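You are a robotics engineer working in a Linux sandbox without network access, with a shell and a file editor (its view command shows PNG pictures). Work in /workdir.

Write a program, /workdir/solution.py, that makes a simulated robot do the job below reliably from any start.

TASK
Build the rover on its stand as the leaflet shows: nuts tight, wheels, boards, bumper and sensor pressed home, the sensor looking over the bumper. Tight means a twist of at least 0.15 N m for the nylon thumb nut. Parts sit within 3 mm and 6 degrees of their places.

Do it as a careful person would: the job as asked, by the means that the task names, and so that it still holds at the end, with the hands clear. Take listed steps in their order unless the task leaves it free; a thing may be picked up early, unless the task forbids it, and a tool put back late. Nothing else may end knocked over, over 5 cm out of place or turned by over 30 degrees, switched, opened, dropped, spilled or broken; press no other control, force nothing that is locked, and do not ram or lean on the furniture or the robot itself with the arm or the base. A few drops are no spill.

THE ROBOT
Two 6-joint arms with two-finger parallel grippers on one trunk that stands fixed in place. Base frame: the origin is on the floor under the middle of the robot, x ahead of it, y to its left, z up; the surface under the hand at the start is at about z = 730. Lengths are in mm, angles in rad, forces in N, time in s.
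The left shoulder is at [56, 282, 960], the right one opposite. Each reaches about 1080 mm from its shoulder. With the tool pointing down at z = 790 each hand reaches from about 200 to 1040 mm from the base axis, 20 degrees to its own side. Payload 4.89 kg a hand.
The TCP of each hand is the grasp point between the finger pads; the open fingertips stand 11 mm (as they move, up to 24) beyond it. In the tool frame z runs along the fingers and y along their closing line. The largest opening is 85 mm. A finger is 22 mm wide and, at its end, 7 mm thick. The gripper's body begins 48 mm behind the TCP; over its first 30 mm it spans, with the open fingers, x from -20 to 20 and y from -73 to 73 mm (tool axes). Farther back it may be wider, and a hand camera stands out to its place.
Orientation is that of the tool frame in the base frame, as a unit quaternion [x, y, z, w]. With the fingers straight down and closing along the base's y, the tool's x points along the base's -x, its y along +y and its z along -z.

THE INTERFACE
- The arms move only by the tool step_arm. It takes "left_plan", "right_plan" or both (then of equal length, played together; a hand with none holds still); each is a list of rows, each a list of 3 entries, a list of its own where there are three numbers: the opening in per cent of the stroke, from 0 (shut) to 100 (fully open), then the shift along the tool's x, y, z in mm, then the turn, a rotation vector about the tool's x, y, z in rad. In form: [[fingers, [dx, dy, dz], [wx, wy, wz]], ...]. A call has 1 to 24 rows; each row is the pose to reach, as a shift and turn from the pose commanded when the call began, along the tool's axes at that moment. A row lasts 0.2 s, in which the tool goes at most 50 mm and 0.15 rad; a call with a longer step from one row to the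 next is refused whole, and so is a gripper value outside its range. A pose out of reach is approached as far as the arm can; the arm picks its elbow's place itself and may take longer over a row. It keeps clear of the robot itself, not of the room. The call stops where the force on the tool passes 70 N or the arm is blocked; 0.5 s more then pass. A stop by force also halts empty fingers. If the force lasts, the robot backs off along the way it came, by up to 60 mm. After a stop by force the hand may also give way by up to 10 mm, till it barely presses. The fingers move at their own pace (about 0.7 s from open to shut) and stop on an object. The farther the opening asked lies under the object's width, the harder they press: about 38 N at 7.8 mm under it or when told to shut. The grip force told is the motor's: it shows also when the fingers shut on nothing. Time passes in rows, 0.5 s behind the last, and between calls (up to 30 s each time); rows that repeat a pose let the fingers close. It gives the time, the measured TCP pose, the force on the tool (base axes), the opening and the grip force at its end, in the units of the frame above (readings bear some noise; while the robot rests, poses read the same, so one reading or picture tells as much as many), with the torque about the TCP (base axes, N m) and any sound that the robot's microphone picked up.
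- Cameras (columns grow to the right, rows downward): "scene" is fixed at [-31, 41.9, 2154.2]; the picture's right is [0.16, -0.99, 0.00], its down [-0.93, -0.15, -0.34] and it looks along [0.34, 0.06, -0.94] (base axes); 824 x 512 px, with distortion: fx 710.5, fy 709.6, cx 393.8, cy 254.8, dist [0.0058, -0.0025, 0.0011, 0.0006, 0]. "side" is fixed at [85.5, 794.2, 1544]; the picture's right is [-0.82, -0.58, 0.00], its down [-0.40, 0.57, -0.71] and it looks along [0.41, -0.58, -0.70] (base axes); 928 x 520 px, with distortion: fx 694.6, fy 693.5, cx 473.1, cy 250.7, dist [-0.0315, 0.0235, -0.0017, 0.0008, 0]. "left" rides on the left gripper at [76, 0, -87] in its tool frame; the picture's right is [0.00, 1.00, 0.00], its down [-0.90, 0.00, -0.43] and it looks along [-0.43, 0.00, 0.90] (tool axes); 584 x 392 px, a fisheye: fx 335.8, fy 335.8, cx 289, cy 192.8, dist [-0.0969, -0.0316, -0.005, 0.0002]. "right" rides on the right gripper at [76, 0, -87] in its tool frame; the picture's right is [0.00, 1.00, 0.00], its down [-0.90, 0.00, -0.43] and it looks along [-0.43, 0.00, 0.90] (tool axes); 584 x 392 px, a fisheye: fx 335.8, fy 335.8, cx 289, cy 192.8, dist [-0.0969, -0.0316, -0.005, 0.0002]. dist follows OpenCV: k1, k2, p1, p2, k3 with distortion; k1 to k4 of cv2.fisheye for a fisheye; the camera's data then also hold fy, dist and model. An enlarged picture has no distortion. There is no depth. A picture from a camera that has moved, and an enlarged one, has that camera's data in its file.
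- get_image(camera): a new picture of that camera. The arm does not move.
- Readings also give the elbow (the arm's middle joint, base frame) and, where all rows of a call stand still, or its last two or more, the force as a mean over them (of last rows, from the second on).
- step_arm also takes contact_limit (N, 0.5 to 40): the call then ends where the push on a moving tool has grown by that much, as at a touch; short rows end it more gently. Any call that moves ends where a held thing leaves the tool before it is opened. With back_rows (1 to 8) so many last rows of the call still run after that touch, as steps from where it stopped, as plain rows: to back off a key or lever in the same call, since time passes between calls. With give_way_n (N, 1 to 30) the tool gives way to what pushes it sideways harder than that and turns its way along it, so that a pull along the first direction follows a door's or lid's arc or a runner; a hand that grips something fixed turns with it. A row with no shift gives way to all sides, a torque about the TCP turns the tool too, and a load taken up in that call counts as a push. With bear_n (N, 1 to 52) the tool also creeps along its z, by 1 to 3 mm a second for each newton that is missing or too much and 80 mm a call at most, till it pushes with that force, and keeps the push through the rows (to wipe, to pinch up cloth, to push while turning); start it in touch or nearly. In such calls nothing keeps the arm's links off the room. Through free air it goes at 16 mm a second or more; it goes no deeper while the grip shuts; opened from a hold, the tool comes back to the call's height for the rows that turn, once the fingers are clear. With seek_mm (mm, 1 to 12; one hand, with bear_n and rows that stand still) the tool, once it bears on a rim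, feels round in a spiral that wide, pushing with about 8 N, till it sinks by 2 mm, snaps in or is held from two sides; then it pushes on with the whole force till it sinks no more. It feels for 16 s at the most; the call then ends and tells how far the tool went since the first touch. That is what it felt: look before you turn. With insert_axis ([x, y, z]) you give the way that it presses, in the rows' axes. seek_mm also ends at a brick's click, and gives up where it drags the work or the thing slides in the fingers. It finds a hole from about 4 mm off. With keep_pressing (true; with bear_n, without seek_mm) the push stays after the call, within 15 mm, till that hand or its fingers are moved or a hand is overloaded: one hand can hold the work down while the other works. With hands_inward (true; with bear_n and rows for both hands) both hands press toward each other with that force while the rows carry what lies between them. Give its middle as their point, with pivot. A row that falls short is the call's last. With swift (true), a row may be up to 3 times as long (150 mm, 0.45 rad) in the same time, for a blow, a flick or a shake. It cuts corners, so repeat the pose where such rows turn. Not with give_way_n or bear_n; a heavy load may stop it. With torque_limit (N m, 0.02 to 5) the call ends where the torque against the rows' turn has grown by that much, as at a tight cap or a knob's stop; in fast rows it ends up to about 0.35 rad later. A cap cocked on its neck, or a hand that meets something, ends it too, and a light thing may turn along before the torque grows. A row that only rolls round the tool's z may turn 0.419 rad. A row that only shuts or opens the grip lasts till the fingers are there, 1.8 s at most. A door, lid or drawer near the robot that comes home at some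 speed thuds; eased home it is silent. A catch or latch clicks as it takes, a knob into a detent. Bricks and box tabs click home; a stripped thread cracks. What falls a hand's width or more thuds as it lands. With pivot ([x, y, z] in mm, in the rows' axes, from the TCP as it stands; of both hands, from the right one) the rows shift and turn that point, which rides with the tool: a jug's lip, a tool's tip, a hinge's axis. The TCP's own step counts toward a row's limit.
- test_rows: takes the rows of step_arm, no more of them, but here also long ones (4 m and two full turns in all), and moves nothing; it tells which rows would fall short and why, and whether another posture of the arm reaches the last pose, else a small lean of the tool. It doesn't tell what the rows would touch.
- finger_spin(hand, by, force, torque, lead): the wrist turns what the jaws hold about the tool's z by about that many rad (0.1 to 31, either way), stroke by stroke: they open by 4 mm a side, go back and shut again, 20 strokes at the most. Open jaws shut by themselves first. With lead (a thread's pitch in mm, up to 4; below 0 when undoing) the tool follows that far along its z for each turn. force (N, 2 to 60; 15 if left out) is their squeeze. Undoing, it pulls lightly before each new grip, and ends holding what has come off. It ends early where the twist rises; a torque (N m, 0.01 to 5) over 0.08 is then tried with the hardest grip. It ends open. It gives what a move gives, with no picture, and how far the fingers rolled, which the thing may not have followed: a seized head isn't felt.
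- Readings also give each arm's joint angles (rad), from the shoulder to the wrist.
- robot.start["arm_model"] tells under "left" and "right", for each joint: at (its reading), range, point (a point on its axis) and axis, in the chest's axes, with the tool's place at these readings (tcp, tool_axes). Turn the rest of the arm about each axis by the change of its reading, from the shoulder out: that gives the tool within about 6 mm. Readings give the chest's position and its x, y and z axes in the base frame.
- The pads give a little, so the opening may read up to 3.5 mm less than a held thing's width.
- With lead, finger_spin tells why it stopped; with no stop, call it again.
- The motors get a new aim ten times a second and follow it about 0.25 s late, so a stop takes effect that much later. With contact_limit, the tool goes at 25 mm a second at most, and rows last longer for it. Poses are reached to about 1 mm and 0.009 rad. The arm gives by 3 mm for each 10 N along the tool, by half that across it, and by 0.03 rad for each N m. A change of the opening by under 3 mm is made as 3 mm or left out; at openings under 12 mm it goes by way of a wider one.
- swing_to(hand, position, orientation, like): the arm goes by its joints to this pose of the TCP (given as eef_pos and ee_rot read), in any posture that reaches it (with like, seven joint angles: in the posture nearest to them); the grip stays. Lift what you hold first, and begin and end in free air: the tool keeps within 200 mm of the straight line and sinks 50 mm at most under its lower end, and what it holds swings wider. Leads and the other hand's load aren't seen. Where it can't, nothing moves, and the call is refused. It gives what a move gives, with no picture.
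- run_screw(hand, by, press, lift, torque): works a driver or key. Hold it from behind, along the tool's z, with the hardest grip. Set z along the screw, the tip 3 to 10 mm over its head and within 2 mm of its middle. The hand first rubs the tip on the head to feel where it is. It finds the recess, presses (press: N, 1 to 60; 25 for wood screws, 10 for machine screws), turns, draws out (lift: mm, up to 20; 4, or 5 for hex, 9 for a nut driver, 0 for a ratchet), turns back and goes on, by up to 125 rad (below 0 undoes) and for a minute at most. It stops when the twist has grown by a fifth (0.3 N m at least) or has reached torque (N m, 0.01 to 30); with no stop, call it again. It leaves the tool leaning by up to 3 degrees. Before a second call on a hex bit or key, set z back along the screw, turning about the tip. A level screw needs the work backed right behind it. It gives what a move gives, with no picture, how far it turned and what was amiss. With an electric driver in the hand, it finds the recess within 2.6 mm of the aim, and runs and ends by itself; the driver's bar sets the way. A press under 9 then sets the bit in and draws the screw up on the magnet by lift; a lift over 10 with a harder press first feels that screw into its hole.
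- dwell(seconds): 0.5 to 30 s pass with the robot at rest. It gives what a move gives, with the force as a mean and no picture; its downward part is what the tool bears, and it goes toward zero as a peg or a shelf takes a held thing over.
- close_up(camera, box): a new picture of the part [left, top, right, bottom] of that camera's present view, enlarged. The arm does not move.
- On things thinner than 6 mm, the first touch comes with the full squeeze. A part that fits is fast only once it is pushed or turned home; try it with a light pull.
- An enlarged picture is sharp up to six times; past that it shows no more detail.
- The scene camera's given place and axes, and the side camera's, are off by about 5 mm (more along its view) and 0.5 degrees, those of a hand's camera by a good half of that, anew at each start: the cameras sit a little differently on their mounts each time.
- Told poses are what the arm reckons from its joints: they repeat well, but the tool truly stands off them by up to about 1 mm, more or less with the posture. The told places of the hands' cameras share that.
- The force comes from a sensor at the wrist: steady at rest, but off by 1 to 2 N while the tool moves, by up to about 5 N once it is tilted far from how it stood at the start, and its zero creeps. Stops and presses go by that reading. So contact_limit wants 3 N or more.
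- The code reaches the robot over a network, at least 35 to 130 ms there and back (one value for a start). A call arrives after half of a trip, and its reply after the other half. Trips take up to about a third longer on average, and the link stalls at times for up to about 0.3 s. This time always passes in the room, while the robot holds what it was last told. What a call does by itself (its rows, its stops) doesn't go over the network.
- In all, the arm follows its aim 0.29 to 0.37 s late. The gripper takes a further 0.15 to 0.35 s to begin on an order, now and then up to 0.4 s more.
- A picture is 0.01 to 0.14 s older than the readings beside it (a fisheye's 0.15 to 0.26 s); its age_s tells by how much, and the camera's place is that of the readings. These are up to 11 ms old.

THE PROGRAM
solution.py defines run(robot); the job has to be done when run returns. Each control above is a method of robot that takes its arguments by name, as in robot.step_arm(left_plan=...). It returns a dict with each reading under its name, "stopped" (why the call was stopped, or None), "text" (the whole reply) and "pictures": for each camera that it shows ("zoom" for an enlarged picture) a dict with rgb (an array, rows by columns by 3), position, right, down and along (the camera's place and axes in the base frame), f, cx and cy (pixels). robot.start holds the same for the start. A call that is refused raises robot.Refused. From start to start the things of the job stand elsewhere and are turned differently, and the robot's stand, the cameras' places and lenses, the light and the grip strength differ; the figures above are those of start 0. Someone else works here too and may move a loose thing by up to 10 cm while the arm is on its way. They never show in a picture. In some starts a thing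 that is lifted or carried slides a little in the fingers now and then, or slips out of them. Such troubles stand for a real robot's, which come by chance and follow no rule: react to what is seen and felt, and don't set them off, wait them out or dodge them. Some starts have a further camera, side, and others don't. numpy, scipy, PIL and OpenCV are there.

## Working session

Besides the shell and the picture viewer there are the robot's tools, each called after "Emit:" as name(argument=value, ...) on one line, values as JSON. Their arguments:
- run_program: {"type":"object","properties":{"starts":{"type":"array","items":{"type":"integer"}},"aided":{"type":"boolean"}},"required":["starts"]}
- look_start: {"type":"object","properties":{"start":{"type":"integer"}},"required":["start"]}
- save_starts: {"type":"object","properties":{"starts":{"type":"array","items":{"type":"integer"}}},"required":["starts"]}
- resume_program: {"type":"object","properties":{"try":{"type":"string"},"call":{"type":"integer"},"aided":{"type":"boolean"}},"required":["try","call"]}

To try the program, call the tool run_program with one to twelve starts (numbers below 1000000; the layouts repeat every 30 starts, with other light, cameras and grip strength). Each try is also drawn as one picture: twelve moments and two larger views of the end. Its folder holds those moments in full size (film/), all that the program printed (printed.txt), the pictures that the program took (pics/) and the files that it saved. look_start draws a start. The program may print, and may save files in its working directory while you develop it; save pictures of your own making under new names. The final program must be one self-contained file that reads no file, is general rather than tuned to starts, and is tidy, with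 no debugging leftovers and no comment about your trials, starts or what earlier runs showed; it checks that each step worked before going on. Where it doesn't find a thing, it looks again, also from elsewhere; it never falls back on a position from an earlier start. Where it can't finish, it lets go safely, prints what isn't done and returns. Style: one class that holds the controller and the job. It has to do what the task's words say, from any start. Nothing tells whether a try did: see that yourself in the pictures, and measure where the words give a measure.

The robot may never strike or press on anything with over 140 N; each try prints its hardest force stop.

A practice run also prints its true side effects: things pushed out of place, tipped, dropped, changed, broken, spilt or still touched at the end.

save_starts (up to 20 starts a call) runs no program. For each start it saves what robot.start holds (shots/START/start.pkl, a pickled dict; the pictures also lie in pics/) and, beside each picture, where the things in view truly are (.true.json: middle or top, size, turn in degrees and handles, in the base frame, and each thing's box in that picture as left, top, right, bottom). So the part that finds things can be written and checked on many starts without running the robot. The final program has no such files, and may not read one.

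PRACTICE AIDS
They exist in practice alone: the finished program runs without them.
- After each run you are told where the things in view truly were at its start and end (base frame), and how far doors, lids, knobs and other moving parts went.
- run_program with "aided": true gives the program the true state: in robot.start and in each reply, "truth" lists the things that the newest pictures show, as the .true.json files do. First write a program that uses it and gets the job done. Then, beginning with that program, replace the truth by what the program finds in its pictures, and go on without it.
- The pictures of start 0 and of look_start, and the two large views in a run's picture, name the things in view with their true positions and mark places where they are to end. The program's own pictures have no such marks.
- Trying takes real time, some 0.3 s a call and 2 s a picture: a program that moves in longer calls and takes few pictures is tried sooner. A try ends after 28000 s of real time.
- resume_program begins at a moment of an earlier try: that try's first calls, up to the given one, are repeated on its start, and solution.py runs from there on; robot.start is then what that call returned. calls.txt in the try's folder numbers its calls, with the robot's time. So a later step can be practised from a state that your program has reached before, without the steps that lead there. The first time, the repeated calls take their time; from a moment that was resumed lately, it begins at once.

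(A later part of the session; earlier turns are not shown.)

Emit:
resume_program(try="027_start20", call=934)

```text
start 20: the program ran to its end; ended at 3882 s after 969 calls; force stops 0; side effects: none; picture: runs/028_start20/film.png
truly, at the start (base frame, mm): battery pack middle [639.0, -153.0, 751.0], turned 113.0 degrees; gear motor middle [589.0, 218.0, 757.0], turned -89.0 degrees; gear motor middle [531.0, 313.0, 754.0], turned -121.0 degrees; gear motor middle [892.0, 307.0, 752.0], turned 119.0 degrees; gear motor middle [629.0, 358.0, 757.0], turned 41.0 degrees; top deck middle [758.0, 190.0, 749.0], turned -92.0 degrees; head servo middle [764.0, 87.0, 758.0], turned 96.0 degrees; rover wheel middle [596.0, -260.0, 751.0], turned -179.0 degrees; rover wheel middle [623.0, -332.0, 751.0], turned -90.0 degrees; rover wheel middle [903.0, -337.0, 740.0], turned 22.0 degrees; rover wheel middle [815.0, -259.0, 751.0], turned 177.0 degrees; nylon thumb nut middle [767.0, 408.0, 741.0], turned 9.0 degrees; nylon thumb nut middle [576.0, 113.0, 748.0], turned 132.0 degrees; drive controller middle [806.0, -335.0, 748.0], turned -90.0 degrees; motor driver board middle [779.0, -125.0, 752.0], turned 179.0 degrees; remote receiver middle [710.0, -294.0, 750.0], turned 73.0 degrees
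truly, at the end (base frame, mm): gear motor middle [788.0, -101.0, 785.0], turned -179.0 degrees; gear motor middle [702.0, -103.0, 785.0], turned 1.0 degrees; gear motor middle [786.0, 4.0, 785.0], turned -179.0 degrees; gear motor middle [701.0, 2.0, 785.0], turned 0.0 degrees; top deck middle [744.0, -49.0, 805.0], turned -89.0 degrees; head servo middle [704.0, -49.0, 817.0], turned -89.0 degrees; rover wheel middle [679.0, 19.0, 785.0], turned 0.0 degrees; rover wheel middle [682.0, -120.0, 785.0], turned -179.0 degrees; rover wheel middle [807.0, 21.0, 785.0], turned 1.0 degrees; rover wheel middle [809.0, -118.0, 785.0], turned 1.0 degrees; nylon thumb nut middle [816.0, -48.0, 807.0], turned -34.0 degrees; nylon thumb nut middle [672.0, -51.0, 807.0], turned -60.0 degrees; drive controller middle [748.0, -49.0, 806.0], turned -89.0 degrees; motor driver board middle [788.0, -18.0, 811.0], turned -89.0 degrees; remote receiver middle [791.0, -79.0, 809.0], turned -90.0 degrees; distance sensor middle [704.0, -49.0, 843.0], turned -89.0 degrees
Trouble: the right arm was stopped (stopped in row 10 (right hand): the force on the tool changed by as much as was asked; the commanded pose now lies on the row's line, as far along as the tool got)
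Trouble: injected drop of the receiver
Trouble: injected drop of the receiver
Trouble: injected drop of the motor driver
Trouble: injected drop of the motor driver
Trouble: injected drop of the servo
Trouble: what looked like the servo is something else
Trouble: what looked like the servo is something else
Trouble: what looked like the servo is something else
Trouble: the servo has been moved
Trouble: injected drop of the servo
Trouble: injected drop of the sensor
Trouble: injected drop of the sensor
Trouble: injected drop of the bumper
Trouble: the fingers didn't close on the bumper
Trouble: the bumper slipped out of the fingers
Trouble: injected drop of the bumper
Trouble: the fingers didn't close on the bumper
Trouble: the load slipped out of the fingers
Trouble: the left arm was stopped (stopped in row 1 (left hand): the held thing left the tool; the commanded pose is now the measured one)
Trouble: the fingers didn't close on the bumper
Trouble: the bumper has been moved
Trouble: the fingers didn't close on the bumper
Trouble: the fingers didn't close on the bumper
Trouble: the fingers didn't close on the bumper
Trouble: the fingers didn't close on the bumper
Trouble: the fingers didn't close on the bumper
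Trouble: the bumper has been moved
Stopped: too much has gone wrong
Not done: bumper
```

```bash
cd /workdir; grep -v -E "CHECKPOINT|\] (nut|twist|off|host|rover 0.[89]|hover|reconsider|pressed|sought|in |step_arm|load 0.[6-9])|TROUBLE inj" runs/028_start20/trace.txt | cut -c1-215
```

```text
[934 1998] SHUNT [ -0. -40.  -0.] right 1 0.85
[935 1997] STOP None [98.84  1.41]
[937 2004] TROUBLE the right arm was stopped (stopped in row 10 (right hand): the force on the tool changed by as much as was asked; the commanded pose now lies on the row's line, as far along as the tool got) 
[965 2036] found controller 0.65 [625.59 115.88 747.72] up [-0.  0. -1.]
[974 2054] PLAN controller left cost 9.91 w 32.00 room 4.00 at [625. 116. 748.] z [ 0. -0. -1.] tip [ 0.   0.  10.7] pass
[980 2072] gripped 31.60 32.00 33.00 [-0.2, -0.3, 1.2]
[991 2095] gripped 62.00 62.00 32.70 [-1.7, -4.9, 1.7]
[1013 2137] PLAN controller right cost 0.47 w 32.00 room 4.00 at [ 617. -315.  748.] z [-0.26 -0.   -0.97] tip [-0.93  0.    5.58] spot 4.00 [741.  -9. 799.] [ 0.02  0.26 -0.97]
[1018 2148] gripped 32.00 32.00 33.20 [-0.6, 0.5, 1.1]
[1036 2179] PLAN receiver right cost 1.09 w 24.00 room 4.00 at [ 710. -293.  750.] z [-0.25  0.07 -0.97] tip [1.32 0.   4.13] spot 4.00 [787. -41. 799.] [ 0.26 -0.01 -0.97]
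[1041 2189] gripped 24.00 24.00 32.40 [-1.0, 0.6, 1.6]
[1045 2197] INJECTED receiver from rover [-11.9   64.2   67.36]
[1051 2204] found receiver 0.78 [ 793.64 -175.79  750.17] up [-0. -0. -1.]
[1060 2220] PLAN receiver right cost 9.12 w 40.00 room 4.00 at [ 794. -176.  750.] z [-0.    0.26 -0.97] tip [ 0.    1.32 13.97] pass
[1065 2236] gripped 40.00 40.00 31.90 [0.3, 0.1, 1.6]
[1076 2260] gripped 24.00 24.00 33.20 [-1.2, 2.6, -0.3]
[1097 2297] PLAN receiver left cost 0.65 w 24.00 room 4.00 at [615. 187. 751.] z [ 0.26 -0.   -0.97] tip [1.32 0.   4.13] spot 4.00 [787. -41. 799.] [ 0.26 -0.01 -0.97]
[1102 2308] gripped 24.00 24.00 32.50 [0.2, -0.1, 0.9]
[1106 2316] INJECTED receiver from rover [ 45.02 -62.75  73.56]
[1112 2322] found receiver 0.58 [785.65 121.8  749.31] up [-0.04  0.64  0.77]
[1121 2335] PLAN receiver left cost 3.21 w 18.00 room 4.00 at [785. 121. 751.] z [ 0.34 -0.55 -0.76] tip [ 4. -0. 11.] spot 4.00 [787. -41. 799.] [-0.  0. -1.]
[1126 2347] gripped 18.00 18.00 32.40 [1.3, 1.2, 0.8]
[1140 2376] STOP stopped in row 8 (left hand): it sank and bears again, or is held from two sides; the commanded pose is now th [6.07 0.16]
[1148 2394] PLAN motor driver right cost 0.53 w 30.00 room 4.00 at [ 643. -192.  752.] z [-0.13  0.22 -0.97] tip [1.32 0.   4.13] spot 4.00 [787.  20. 799.] [ 0.26 -0.01 -0.97]
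[1153 2405] gripped 30.00 30.00 32.80 [0.2, 0.1, 1.1]
[1157 2413] INJECTED motor driver from rover [-61.11  52.48  86.95]
[1163 2421] found motor driver 0.73 [ 787.84 -147.4   754.56] up [ 0.11 -0.57  0.81]
[1172 2436] PLAN motor driver right cost 2.99 w 18.00 room 4.00 at [ 788. -148.  754.] z [-0.35  0.05 -0.94] tip [ 2.    0.5  13.99] spot 4.00 [787.  20. 799.] [ 0.01  0.26 -0.97]
[1178 2448] gripped 18.00 18.00 33.10 [-0.3, 0.3, 0.4]
[1184 2459] INJECTED motor driver from rover [111.9  -54.15  51.6 ]
[1191 2472] found motor driver 0.68 [641.69 129.07 753.56] up [-0.03  0.74  0.67]
[1200 2484] PLAN motor driver left cost 3.21 w 18.00 room 4.00 at [641. 129. 755.] z [ 0.3  -0.47 -0.83] tip [ 2.   -0.5  13.99] spot 4.00 [787.  20. 799.] [-0.01 -0.26 -0.97]
[1205 2496] gripped 18.00 18.00 32.90 [1.8, 0.9, 0.3]
[1219 2523] STOP stopped in row 8 (left hand): it sank and bears again, or is held from two sides; the commanded pose is now th [7.18 0.46]
[1232 2545] PLAN servo left cost 0.28 w 12.00 room 4.00 at [617. 296. 759.] z [ 0.  0. -1.] tip [-0.   0.  15.5] spot 4.00 [700.  -7. 799.] [-0.  0. -1.]
[1237 2558] gripped 12.00 12.00 33.10 [-0.2, -0.2, 0.9]
[1241 2566] INJECTED servo from rover [99.42 15.52 56.34]
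[1248 2578] found servo 0.68 [645.02 -20.89 790.48] up [-0.07  0.21 -0.97]
[1257 2594] TROUBLE what looked like the servo is something else 
[1263 2604] found servo 0.72 [644.99 -21.   790.39] up [-0.07  0.2  -0.98]
[1272 2618] TROUBLE what looked like the servo is something else 
[1299 2662] found servo 0.63 [640.24 -16.97 790.58] up [ 0.21 -0.05 -0.98]
[1308 2686] TROUBLE what looked like the servo is something else 
[1314 2696] found servo 0.71 [645.05 -19.61 789.13] up [-0.02 -0.22 -0.98]
[1323 2711] PLAN servo right cost 3.69 w 23.00 room 4.00 at [641. -20. 789.] z [ 0.86  0.09 -0.5 ] tip [ 0.    1.56 12.9 ] shift 4.00 [ 624. -293.  746.] [-0.43  0.75 -0.5 ]
[1328 2724] gripped 22.80 23.00 32.20 [0.8, 3.9, 1.7]
[1330 2727] weight [-0.2 -0.4  1.3]
[1334 2735] load 0.50 7 28 [-0.88 -0.1   4.67  0.02  1.07 -0.04]
[1342 2750] gone servo 0.22
[1342 2750] found servo 0.56 [ 618.85 -284.56  747.77] up [ 0.02 -1.    0.05]
[1342 2750] TROUBLE the servo has been moved 
[1353 2765] PLAN servo right cost 3.06 w 23.00 room 4.00 at [ 620. -285.  747.] z [-0.27  0.44 -0.86] tip [ 0.   -1.04 12.6 ] shift 4.00 [ 616. -280.  741.] [-0.43  0.75 -0.5 ]
[1358 2783] gripped 22.80 23.00 33.00 [-0.3, -1.1, 0.4]
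[1377 2817] PLAN servo right cost 0.30 w 12.00 room 4.00 at [ 616. -279.  759.] z [ 0.  0. -1.] tip [-0.   0.  15.5] spot 4.00 [700.  -7. 799.] [-0.  0. -1.]
[1382 2829] gripped 12.00 12.00 33.20 [-0.1, 1.0, 1.2]
[1386 2837] INJECTED servo from rover [14.05 77.31 49.88]
[1392 2844] found servo 0.56 [ 669.03 -141.32  752.67] up [ 1.  0. -0.]
[1401 2858] PLAN servo right cost 2.94 w 12.00 room 4.00 at [ 669. -141.  753.] z [ 0.61  0.61 -0.5 ] tip [-1.26  0.   19.82] spot 4.00 [700.  -7. 799.] [-0.02 -0.5  -0.87]
[1406 2872] gripped 12.00 12.00 32.90 [0.5, 0.6, 2.0]
[1422 2898] check servo [0.97 0.92 0.92] [-0.03  0.02 -0.01 -0.   -0.   -0.01]
[1425 2906] PLAN sensor right cost 0.05 w 20.50 room 4.00 at [ 705. -231.  756.] z [-0.  0. -1.] tip [ 0.25 -0.   12.  ] spot 4.00 [700.  -7. 826.] [-0.  0. -1.]
[1430 2915] gripped 20.80 20.50 32.90 [-0.3, 1.2, 1.5]
[1436 2927] INJECTED sensor from rover [ 76.44 -66.45  78.88]
[1443 2940] found sensor 0.84 [590.69  75.4  756.17] up [-0. -0. -1.]
[1453 2967] PLAN sensor right cost 6.14 w 46.00 room 4.00 at [591.  75. 756.] z [ 0.27  0.42 -0.86] tip [-0.19  0.   23.87] shift 4.00 [ 657. -224.  752.] [-0.75  0.43 -0.5 ]
[1458 2986] gripped 46.00 46.00 32.80 [0.7, 1.1, 2.3]
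[1478 3020] PLAN sensor right cost 2.75 w 46.00 room 4.00 at [ 644. -216.  752.] z [ 0.75 -0.43 -0.5 ] tip [ 1.31  0.   11.53] spot 4.00 [700.  -7. 826.] [-0.5   0.02 -0.87]
[1484 3037] gripped 46.00 46.00 32.70 [0.7, 5.9, 1.1]
[1490 3049] INJECTED sensor from rover [  1.44 -81.29  58.9 ]
[1498 3065] found sensor 0.56 [755.89 107.5  752.17] up [ 1.  0. -0.]
[1507 3086] SHUNT [ 0. 40.  0.] left 1 0.85
[1510 3110] shunted [0.7, 10.1, 3.0]
[1522 3129] found sensor 0.62 [756.3  107.7  752.17] up [ 1.  0. -0.]
[1531 3148] PLAN sensor left cost 2.84 w 46.00 room 4.00 at [756. 107. 752.] z [ 0.52  0.02 -0.85] tip [-4.77  0.   12.21] shift 4.00 [616. 188. 741.] [ 0.75  0.43 -0.5 ]
[1536 3165] gripped 46.40 46.00 32.40 [0.1, 0.0, 0.7]
[1555 3200] PLAN sensor left cost 0.09 w 20.50 room 4.00 at [616. 188. 756.] z [-0.  0. -1.] tip [ 0.25 -0.    6.  ] spot 4.00 [700. -45. 827.] [-0.  0. -1.]
[1560 3214] gripped 21.20 20.50 32.90 [-0.3, -0.4, 1.2]
[1574 3238] STOP None [5.11 0.81]
[1579 3252] PLAN bumper right cost 3.25 w 10.20 room 4.00 at [576. -14. 752.] z [ 0.  0. -1.] tip [  0.  -22.   18.8] spot 2.00 [642. -42. 782.] [-0.  0. -1.]
[1584 3263] gripped 10.00 10.20 32.30 [-0.9, 2.1, 1.5]
[1588 3271] INJECTED bumper from rover [ 95.65 -81.89  63.99]
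[1595 3284] found bumper 0.80 [635.76  23.8  751.82] up [-0.  0. -1.]
[1604 3304] PLAN bumper left cost 13.86 w 10.20 room 1.00 at [636.  24. 752.] z [-0.58 -0.65 -0.5 ] tip [  0.   -37.13  12.34] pass
[1610 3325] gripped 10.00 10.20 32.90 [-0.3, 0.5, 0.5]
[1610 3325] draw [-5.66  5.66  2.  ]
[1623 3351] gripped 10.00 10.20 33.30 [-1.0, -2.9, 0.9]
[1646 3394] PLAN bumper right cost 3.25 w 10.20 room 4.00 at [ 737. -215.  752.] z [ 0. -0. -1.] tip [  0.  -22.   18.8] spot 2.00 [642. -42. 782.] [-0.  0. -1.]
[1651 3407] gripped 0.00 10.20 24.00 [-3.5, 1.4, 6.8]
[1652 3409] TROUBLE the fingers didn't close on the bumper 
[1664 3426] PLAN bumper right cost 3.25 w 10.20 room 4.00 at [ 737. -215.  752.] z [ 0. -0. -1.] tip [  0.  -22.   18.8] spot 2.00 [642. -42. 782.] [-0.  0. -1.]
[1669 3439] gripped 10.00 10.20 32.70 [-0.6, 2.4, 0.8]
[1670 3441] STOP stopped in row 4 (right hand): the held thing left the tool; the commanded pose is now the measured one [0.76 0.08]
[1671 3443] TROUBLE the bumper slipped out of the fingers 
[1677 3452] found bumper 0.85 [ 740.14 -215.78  758.09] up [-0.22  0.15  0.96]
[1686 3464] PLAN bumper right cost 3.25 w 10.20 room 4.00 at [ 739. -215.  752.] z [ 0. -0. -1.] tip [  0.  -22.   18.8] spot 2.00 [642. -42. 782.] [-0.  0. -1.]
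[1691 3477] gripped 10.00 10.20 32.50 [-0.7, 1.6, 1.4]
[1697 3489] INJECTED bumper from rover [ 80.02 -54.31  79.06]
[1704 3502] found bumper 0.85 [618.54  22.6  761.01] up [0.26 0.37 0.89]
[1713 3514] PLAN bumper left cost 0.51 w 10.20 room 4.00 at [618.  22. 762.] z [-0.01 -0.45 -0.89] tip [ 0.  -5.   5.3] shift 4.00 [616. 188. 741.] [ 0. -0. -1.]
[1719 3532] gripped 10.00 10.20 33.00 [0.7, 1.0, 0.7]
[1740 3573] PLAN bumper left cost 3.26 w 10.20 room 4.00 at [616. 189. 754.] z [-0.  0. -1.] tip [  0.  -22.   18.8] spot 2.00 [642. -42. 782.] [-0.  0. -1.]
[1745 3588] gripped 0.00 10.20 25.00 [-0.9, -0.1, 3.9]
[1746 3589] TROUBLE the fingers didn't close on the bumper 
[1758 3608] PLAN bumper left cost 3.26 w 10.20 room 4.00 at [616. 189. 753.] z [-0.  0. -1.] tip [  0.  -22.   18.8] spot 2.00 [642. -42. 782.] [-0.  0. -1.]
[1763 3624] gripped 10.00 10.20 32.50 [-0.4, 0.3, 1.4]
[1769 3633] TROUBLE the load slipped out of the fingers 
[1771 3634] STOP stopped in row 1 (left hand): the held thing left the tool; the commanded pose is now the measured one [39.25  0.43]
[1771 3634] TROUBLE the left arm was stopped (stopped in row 1 (left hand): the held thing left the tool; the commanded pose is now the measured one) 
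[1778 3647] found bumper 0.70 [635.34 -44.49 787.  ] up [-1.   -0.02 -0.01]
[1787 3661] PLAN bumper right cost 1.11 w 66 room 2.00 at [635. -44. 787.] z [ 0.62 -0.17 -0.77] tip [-4.1  15.57 12.52] pinch
[1794 3685] STOP stopped in row 1 (right hand): the held thing left the tool; the commanded pose is now the measured one [6.9  1.22]
[1794 3685] gripped 0.00 66 26.70 [0.7, 4.3, 1.0]
[1795 3687] TROUBLE the fingers didn't close on the bumper 
[1801 3698] gone bumper 0.05
[1801 3698] found bumper 0.65 [647.95 -63.66 789.43] up [-0.95  0.02 -0.31]
[1801 3698] TROUBLE the bumper has been moved 
[1812 3712] PLAN bumper right cost 2.51 w 30 room 4.00 at [649. -64. 788.] z [ 0.69  0.09 -0.72] tip [1.79 1.36 0.2 ] pinch
[1818 3729] STOP stopped in row 1 (right hand): the held thing left the tool; the commanded pose is now the measured one [2.7  0.38]
[1818 3729] gripped 0.00 30 26.70 [0.0, 2.9, 1.9]
[1819 3731] TROUBLE the fingers didn't close on the bumper 
[1831 3749] PLAN bumper right cost 3.17 w 30 room 2.00 at [651. -57. 788.] z [ 0.69  0.09 -0.72] tip [0.55 1.47 0.24] pinch
[1836 3761] gripped 0.00 30 26.70 [-5.4, 0.4, 4.9]
[1837 3763] TROUBLE the fingers didn't close on the bumper 
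[1849 3778] PLAN bumper right cost 2.60 w 60 room 2.00 at [652. -52. 787.] z [ 0.64 -0.   -0.77] tip [-1.31 15.31  1.86] pinch
[1854 3791] STOP None [6.97 0.39]
[1854 3791] gripped 0.00 60 23.20 [-12.3, 3.1, 14.9]
[1855 3794] TROUBLE the fingers didn't close on the bumper 
[1858 3798] STOP None [7.68 0.  ]
[1867 3809] PLAN bumper right cost 3.65 w 54 room 1.00 at [653. -50. 789.] z [ 0.64 -0.26 -0.72] tip [ 2.2  17.59  6.07] pinch
[1873 3824] STOP stopped in row 1 (right hand): the held thing left the tool; the commanded pose is now the measured one [4.36 0.3 ]
[1873 3824] gripped 0.00 54 22.90 [-1.1, 5.4, 2.0]
[1874 3826] TROUBLE the fingers didn't close on the bumper 
[1886 3841] PLAN bumper left cost 1.78 w 60 room 2.00 at [643. -63. 792.] z [ 0.82  0.2  -0.54] tip [  1.88 -14.8    5.12] pinch
[1892 3859] gripped 0.00 60 26.60 [-1.1, -0.5, 1.7]
[1893 3861] TROUBLE the fingers didn't close on the bumper 
[1900 3874] gone bumper 0.08
[1900 3874] found bumper 0.81 [649.54 -27.87 803.56] up [-0.28 -0.95  0.13]
[1900 3874] TROUBLE the bumper has been moved 
```

```bash
cd /workdir; ls; wc -l src/*; cat build.py; ls runs
```

```text
P_chassis.pkl
P_deck.pkl
__pycache__
boot.py
build.py
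cases.pkl
colours.pkl
core.py
devfit.py
devmodels.py
devtail.py
devtruth.py
dv.py
e1.py
e30.py
e31.py
e32.py
e33.py
e34.py
ed.py
he0.pkl
he1.pkl
lib.py
mont.py
o1.txt
pics
runs
shots
solution.py
src
src_018
src_019
src_024
src_026
src_old
start0
survey0.py
sv.py
t1.py
t10.py
t11.py
t12.py
t2.py
t20.py
t21.py
t22.py
t23.py
t24.py
t25.py
t26.py
t3.py
t4.py
t5.py
t6.py
t7.py
t8.py
t9.py
v
x1.py
x2.py
x3.py
x4.py
x5.py
x6.py
x7.py
x8.py
xdrop.py
xlib.py
xside.py
   176 src/a_geom.py
   126 src/b_parts.py
   182 src/c_edges.py
   246 src/d_find.py
   104 src/e_arm.py
   170 src/f_grasp.py
   199 src/g_arms.py
   195 src/h_look.py
   206 src/i_scan.py
   160 src/j_plan.py
   410 src/k_handle.py
   235 src/l_job.py
  2409 total
"""build.py [final] : concatenate src into solution.py (dev build has the trace lines and devtail)"""
import glob,sys,re
final='final' in sys.argv
out=''
for f in sorted(glob.glob('/workdir/src/[a-z]_*.py')):
    t=open(f).read().rstrip('\n')+'\n'
    out+=('' if not out else '\n' if t.startswith('    ') else '\n\n')+t
if final:
    out=''.join(l for l in out.splitlines(True) if not l.rstrip().endswith('#dev'))
else:
    out+='\n\n'+open('/workdir/devtail.py').read()
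    if len(sys.argv)>1 and sys.argv[1]!="lib": out+='\n\n'+open(sys.argv[1]).read()
open('/workdir/solution.py' if 'lib' not in sys.argv else '/workdir/lib.py','w').write(out)
compile(out,'s','exec'); print(len(out.splitlines()),'lines')
004_start0
005_start0
006_start0
007_start0
008_start0
009_start0
009_start1
009_start10
009_start11
009_start2
009_start3
009_start4
009_start5
009_start6
009_start7
009_start8
009_start9
010_start12
010_start13
010_start14
010_start15
011_start1
011_start12
012_start12
013_start12
014_start12
015_start12
016_start12
017_start12
018_start16
018_start17
018_start18
018_start19
019_start20
019_start21
019_start22
019_start23
020_start20
021_start20
022_start20
023_start24
023_start25
023_start26
023_start27
024_start20
025_start28
025_start29
025_start30
025_start31
026_start20
027_start20
028_start20
```

```bash
cd /workdir; cat src/a_geom.py src/b_parts.py
```

```text
import contextlib
import functools
import itertools
import math
from types import SimpleNamespace as Record

import cv2
import numpy as np
from numpy.linalg import inv as inverse
from scipy.ndimage import binary_fill_holes
from scipy.optimize import least_squares
from scipy.spatial import ConvexHull, cKDTree
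from scipy.spatial.transform import Rotation

# ---------------------------------------------------------------- frames

EX, EY, EZ = np.eye(3)


def unit(v):
    return np.asarray(v, float) / np.linalg.norm(v)


def turn(axis, degrees):
    """Rotation matrix about an axis."""
    return Rotation.from_rotvec(unit(axis) * np.radians(degrees)).as_matrix()


def frame(origin=(0, 0, 0), axes=None):
    pose = np.eye(4)
    pose[:3, 3] = origin
    if axes is not None:
        pose[:3, :3] = axes
    return pose


def place(pose, points):
    """Points of a frame, given in its parent."""
    return np.asarray(points, float) @ pose[:3, :3].T + pose[:3, 3]


def shifted(pose, by):
    return frame(pose[:3, 3] + by, pose[:3, :3])


def nudged(pose, step):
    """The pose shifted by step[:3] and turned about its origin by step[3:]."""
    return frame(pose[:3, 3] + step[:3], Rotation.from_rotvec(step[3:]).as_matrix() @ pose[:3, :3])


def step_between(start, end):
    """The step for which nudged(start, step) is end."""
    spin = Rotation.from_matrix(end[:3, :3] @ start[:3, :3].T).as_rotvec()
    return np.r_[end[:3, 3] - start[:3, 3], spin]


def apart(start, end):
    """Distance in mm and angle in degrees between two poses."""
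    step = step_between(start, end)
    return np.linalg.norm(step[:3]), np.degrees(np.linalg.norm(step[3:]))


def angle(a, b):
    return np.degrees(np.arccos(np.clip(unit(a) @ unit(b), -1, 1)))


def aligning(a, b):
    """The smallest rotation that takes direction a to direction b."""
    axis = np.cross(a, b)
    if np.linalg.norm(axis) < 1e-9:
        axis = np.cross(a, np.eye(3)[np.argmin(np.abs(a))])
    return turn(axis, angle(a, b))


# ---------------------------------------------------------------- solids

def prism(colour, outline, ends, axis=2):
    """A convex outline, in the two axes that follow `axis`, drawn out along it."""
    outline = np.asarray(outline, float)
    after = np.roll(outline, -1, 0)
    if np.sum(outline[:, 0] * after[:, 1] - outline[:, 1] * after[:, 0]) < 0:
        outline = outline[::-1]
    rings = [np.c_[np.full(len(outline), end), outline] for end in sorted(ends)]
    return colour, np.roll(rings, axis, 2)


def block(colour, x, y, z, corner=0.0, axis=2):
    """A box between these limits, its edges along `axis` rounded."""
    ends, u, v = np.sort(np.roll([x, y, z], -axis, 0))
    outline = []
    for quarter, (i, j) in enumerate([(1, 1), (0, 1), (0, 0), (1, 0)]):
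        middle = np.array([u[i] + corner * (1 - 2 * i), v[j] + corner * (1 - 2 * j)])
        for a in np.radians(90 * quarter + np.linspace(0, 90, 5 if corner else 1)):
            outline.append(middle + corner * np.array([np.cos(a), np.sin(a)]))
    return prism(colour, outline, ends, axis)


def disc(colour, middle, radius, ends, axis=2):
    a = np.linspace(0, 2 * np.pi, 32, endpoint=False)
    return prism(colour, middle + radius * np.c_[np.cos(a), np.sin(a)], ends, axis)


def solid(prisms, spacing=1.5):
    """A body of prisms, with their faces as planes and with points along their edges."""
    normals, offsets, first, edges = [], [], [], []
    for index, (_, (low, high)) in enumerate(prisms):
        n, base, up = len(low), len(normals), unit(high[0] - low[0])
        sides = [unit(np.cross(low[(i + 1) % n] - low[i], up)) for i in range(n)]
        first.append(base)
        normals += sides + [-up, up]
        offsets += [s @ p for s, p in zip(sides, low)] + [-up @ low[0], up @ high[0]]
        thick = (high[0] - low[0]) @ up > 0.3
        for i in range(n):
            j = (i + 1) % n
            edges.append((high[i], high[j], base + i, base + n + 1, index))
            if thick:
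                edges.append((low[i], low[j], base + i, base + n, index))
                edges.append((low[j], high[j], base + i, base + j, index))
    starts, stops, face_a, face_b, owner = (np.array(column) for column in zip(*edges))
    body = Record(prisms=prisms, normals=np.array(normals), offsets=np.array(offsets), first=np.array(first),
                  colours=np.array([colour for colour, _ in prisms]), starts=starts, stops=stops,
                  corners=np.vstack([rings.reshape(-1, 3) for _, rings in prisms]))
    lengths = np.linalg.norm(stops - starts, axis=1)
    counts = np.maximum(1, np.round(lengths / spacing)).astype(int)
    edge = np.repeat(np.arange(len(edges)), counts)
    share = np.concatenate([(np.arange(n) + 0.5) / n for n in counts])
    points = starts[edge] + share[:, None] * (stops - starts)[edge]

    # Edges buried in a neighbour, or flush with one of the same colour, don't show.
    a, b = 0.2 * body.normals[face_a[edge]], 0.2 * body.normals[face_b[edge]]
    sharp = np.sum(a * b, 1) < 0.035
    beyond, past_a, past_b = (plane_gaps(body, points + side) < 0 for side in (a + b, a - b, b - a))
    alike = body.colours[owner[edge], None] == body.colours
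    buried = beyond.any(1) & (past_a.any(1) & past_b.any(1) | ~sharp)
    flush = sharp & ~beyond.any(1) & ((past_a | past_b) & alike).any(1)
    keep = ~buried & ~flush
    body.edge, body.share, body.points, body.sharp = edge[keep], share[keep], points[keep], sharp[keep]
    body.face_a, body.face_b, body.owner = face_a[body.edge], face_b[body.edge], owner[body.edge]
    body.tangents = ((stops - starts) / lengths[:, None])[body.edge]
    body.stretch = (lengths / counts)[body.edge]
    body.low, body.high = body.corners.min(0), body.corners.max(0)
    body.hull = body.corners[ConvexHull(body.corners).vertices]
    body.middle = (body.low + body.high) / 2
    body.radius = np.linalg.norm(body.corners - body.middle, axis=1).max()
    return body


def plane_gaps(body, points):
    """How far each point lies outside each prism (negative inside)."""
    return np.maximum.reduceat(points @ body.normals.T - body.offsets, body.first, axis=1)


def cast(body, eye, points):
    """Where rays from the eye through the points meet the body (1 is at the point), and which prism."""
    slope = ((points - eye) @ body.normals.T).astype(np.float32)
    slope[slope == 0] = 1e-9
    reach = (body.offsets - body.normals @ eye).astype(np.float32) / slope
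    enter = np.maximum.reduceat(np.where(slope < 0, reach, -np.inf), body.first, axis=1)
    leave = np.minimum.reduceat(np.where(slope > 0, reach, np.inf), body.first, axis=1)
    enter[(enter > leave) | (enter < 0)] = np.inf
    return enter.min(1), enter.argmin(1)


def surface(prisms, spacing):
    """Points all over the faces of the prisms."""
    def shares(length):
        return np.linspace(0, 1, int(np.ceil(length / spacing)) + 1)[:, None, None]

    points = []
    for _, (low, high) in prisms:
        rim = np.vstack([p + shares(np.linalg.norm(q - p))[:-1, 0] * (q - p) for p, q in zip(low, np.roll(low, -1, 0))])
        up, inward = high[0] - low[0], low.mean(0) - rim
        cap = rim + shares(np.linalg.norm(inward, axis=1).max()) * inward
        points += [rim + shares(np.linalg.norm(up)) * up, cap, cap + up]
    points = np.vstack([p.reshape(-1, 3) for p in points])
    return points[np.unique(np.round(points / (0.7 * spacing)), axis=0, return_index=True)[1]]
# ---------------------------------------------------------------- the kit, in mm

def span(half, middle=0.0):
    return middle - half, middle + half


def wall(colour, axis, length, inner, thick, height):
    """A wall along x or y, bevelled inside at the top; `thick` is signed and points outward."""
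    outline = np.array([(inner, 0), (inner + thick, 0), (inner + thick, height),
                        (inner + np.sign(thick), height), (inner, height - 1.1)])
    return prism(colour, outline[:, ::-1] if axis else outline, length, axis)


def pocket(colour, x, half_x, half_y, thick, height):
    return ([wall(colour, 0, span(half_x + thick, x), s * half_y, s * thick, height) for s in (1, -1)]
            + [wall(colour, 1, span(half_y + thick), x + s * half_x, s * thick, height) for s in (1, -1)])


def ring(colour, inner, outer, ends):
    a = np.linspace(0, 2 * np.pi, 21)
    rays = np.c_[np.cos(a), np.sin(a)]
    return [prism(colour, [inner * p, outer * p, outer * q, inner * q], ends) for p, q in zip(rays, rays[1:])]


def arrow(base, tip, y, half):
    return prism("white", [(base, y - half), (base, y + half), (tip, y)], (0, 0.1))


def board(name, colour, half_x, half_y, pins, parts):
    """A circuit board on two plugs. It is held by its edges or, failing that, by its largest part or a plug."""
    plugs = [block("black", span(2.55, s * (half_x - 5.5)), span(1.27 * n + 0.2), (0, 8.2))
             for s, n in zip((-1, 1), pins)]
    holds = [(1, span(half_x - 2), span(half_y), (8.2, 9.9)), (0, span(half_x), span(half_y - 2), (8.2, 9.9))]
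    spares = [(axis, *zip(rings.min((0, 1)), rings.max((0, 1)))) for _, rings in parts[:1] + plugs for axis in (0, 1)]
    prisms = [block(colour, span(half_x), span(half_y), (8.2, 9.9), 1.7)] + parts + plugs
    return kind(name, prisms, holds, "+z -z", spares=spares)


def chassis_prisms():
    """The origin is on top of the plate, x points to the front."""
    prisms = [block("slate", span(90), span(59), (-2.9, 0), 5.4), block("slate", (90, 106), span(30), (-2.9, 0)),
              arrow(46, 60.3, 0, 8.3)]
    prisms += pocket("slate", 0, 36.6, 19.6, 2.2, 6.2) + pocket("slate", 97, 5.2, 15.2, 1.9, 9)
    for s in (1, -1):
        prisms += [disc("slate", (72 * s, 0), 7.9, (0, 23.8)), disc("steel", (72 * s, 0), 3, (23.8, STUD_TOP))]
        for t in (1, -1):
            across = (33.1 * t, 57.9 * t)
            prisms += [wall("grey", 0, (8.1 * s, 77.9 * s), 35.6 * t, -2.5 * t, 10),
                       wall("grey", 0, (8.1 * s, 57 * s), 55.4 * t, 2.5 * t, 10),
                       wall("grey", 1, across, 10.6 * s, -2.5 * s, 10), wall("grey", 1, across, 75.4 * s, 2.5 * s, 10)]
    return prisms


def stand_prisms():
    """The stand, with the four fences between which the chassis lies, in the chassis's frame."""
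    return ([block("wood", (-99, 115), span(45), (-STAND_HEIGHT, -2.9), 3.5)]
            + [block("wood", span(20), span(3.6, y), (-2.9, 3), 1.5) for y in span(63.3)]
            + [block("wood", span(3.6, x), span(20), (-2.9, 3), 1.5) for x in (-94.3, 110.3)])


def deck_prisms():
    sockets = [(-61.5, 31, 2, 2), (-32.5, 31, 2, 4), (-4, 25.5, 8, 2),
               (-56.5, -30, 2, 6), (-33.5, -30, 2, 3), (-4, -25.5, 5, 2)]
    return ([block("orange", span(86), span(55), (-2.5, 0))] + pocket("orange", 40, 6.2, 11.7, 2.5, 13)
            + [block("black", span(1.27 * nx + 2.12, x), span(1.27 * ny + 2.12, y), (0, 8.2))
               for x, y, nx, ny in sockets]
            + [arrow(62, 80.2, 32 * s, 10.2) for s in (1, -1)]
            + [disc("any", (72 * s, 0), 3.3, (0, 0.1)) for s in (1, -1)])


def kind(name, prisms, holds=(), ups="+z", count=1, alike=1, spares=()):
    """One kind of part.

    holds: (closing axis, x, y, z limits) of boxes whose two faces the pads may take; spares: a second choice.
    ups: which of its axes can point up when it rests.  alike: how many turns about z leave it the same.
    """
    axes = {"x": EX, "y": EY, "z": EZ}
    rests = [aligning(axes[up[1]] * float(up[0] + "1"), EZ) for up in ups.split()]
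    turns = [frame(axes=turn(EZ, 360 * k / alike)) for k in range(alike)]
    return Record(name=name, body=solid(prisms), holds=holds, spares=spares, rests=rests, count=count,
                  turns=turns, round=alike > 2, aspects={}, grasps=None)


TABLE, MAT_THICKNESS, STAND_HEIGHT, STUD_TOP = 730.0, 11.0, 32.5, 35.5
MAT_LOW, MAT_HIGH = np.array([-127.5, -398.5]), np.array([193.5, 398.5])
MAT = solid([block("mat", *zip(MAT_LOW, MAT_HIGH), (-STAND_HEIGHT - MAT_THICKNESS, -STAND_HEIGHT))], 50)
LEAFLET = solid([prism("white", [(-43.5, -137), (221, -292), (221, -330), (-43.5, -330)], span(213), 1)], 50)
STAND, BARE_CHASSIS = solid(stand_prisms()), solid(chassis_prisms())
CHASSIS = kind("chassis", chassis_prisms() + stand_prisms())
DECK = kind("deck", deck_prisms(), [(1, (-12, 4), span(30.2), (0, 8.2)), (0, (31.3, 48.7), span(14.2), (0, 13))])
BATTERY = kind("battery",
               [block("blue", span(36), span(19), (1.6, 19.7)), block("blue", span(34.7), span(17.7), (0, 1.6)),
                block("white", span(22), span(15), (19.7, 19.8))],
               [(1, span(36), span(19), (1.6, 19.7)), (0, span(36), span(19), (1.6, 19.7))], "+z -z +y -y", alike=2)
MOTOR = kind("motor",
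             [block("teal", (-5, 32), span(11), (0, 19), 2.7), block("steel", (-26, -5), span(10), (0.9, 18.1), 6.2, 0),
              block("black", (-32, -26), span(11), (0, 19), 2.7), disc("white", (21, 0), 4.2, (19, 22.6)),
              disc("white", (21, 0), 2.7, (22.6, 32.7))] + [disc("steel", (1, y), 1.6, (19, 19.1)) for y in span(7.5)],
             [(0, span(32), span(8.5), (0, 19)), (1, (-5, 29), span(11), (0, 19)), (2, (-5, 16), span(11), (0, 19))],
             "+z +y -y", count=4)
WHEEL = kind("wheel",
             [disc("yellow", (0, 0), 21, (16.6, 16.7)), disc("yellow", (0, 0), 20.6, (-0.1, 0.3)),
              disc("black", (0, 0), 27.8, (2.3, 16.6)), disc("black", (0, 0), 26.1, (0, 2.3)),
              disc("hole", (0, 0), 3.1, (-0.2, 0.3))] + ring("black", 21.1, 26.2, (16.6, 19.7)),
             [(1, span(3), span(27.4), (2.3, 17.1))], "+z -z +x", count=4, alike=24)
NUT = kind("nut",
           [disc("white", (0, 0), 11.7, (4, 14)), disc("ivory", (0, 0), 6.5, (0, 4)),
            disc("hole", (0, 0), 3.4, (14, 14.1)), disc("hole", (0, 0), 3.7, (-0.1, 0.3))],
           [(1, span(3), span(11.3), (4, 14))], "+z -z +x", count=2, alike=24)
CONTROLLER = board("controller", "purple", 31, 16, (5, 8), [
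    block("beige", (-5, 13), (-5, 11), (9.9, 13), 1), block("beige", (-29.6, -20.4), (-1.6, 7.6), (9.9, 13.1), 1.5),
    block("black", (19.5, 24.6), (-1.5, 7.6), (9.9, 11.1))])
RECEIVER = board("receiver", "green", 20, 12, (4, 2), [block("beige", (-5, 13), span(8), (9.9, 18), 1)])
DRIVER = board("motor driver", "red", 17, 15, (3, 6), [block("black", (-7, 11), span(9), (9.9, 21.8))])
SERVO = kind("servo",
             [block("moss", span(11.5), span(6), (0, 24)), disc("moss", (0, 0), 5.8, (24, 27.6)),
              disc("steel", (0, 0), 2.4, (27.6, 34.7)), block("white", span(10), (5.7, 6.1), (13.9, 23))],
             [(1, span(11.5), span(6), (0, 24)), (0, span(11.5), span(6), (0, 24))], "+z +y -y +x -x")
SENSOR = kind("sensor",
              [block("navy", (-10, 4), span(23), (8, 30), 2.3), disc("grey", (0, 0), 11, (0, 8))]
              + [disc("steel", (y, 19), 8, (4, 10.5), 0) for y in span(13)],
              [(1, (-7.7, 1.7), span(23), (8, 30)), (0, (-10, 10.5), span(15), (13, 25))], "+z +x -x -z")
BUMPER = kind("bumper",
              [block("yellow", span(5.1), span(47.8), (9.3, 21.3), 4.3), block("black", span(5), span(15), (0, 9.3))],
              [(0, span(5.1), span(40), (9.3, 21.3)), (2, span(5.1), span(43), (9.3, 21.3))], "+z +x -z", alike=2)
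LOOSE = [DECK, BATTERY, WHEEL, BUMPER, MOTOR, CONTROLLER, DRIVER, SENSOR, RECEIVER, SERVO, NUT]
```

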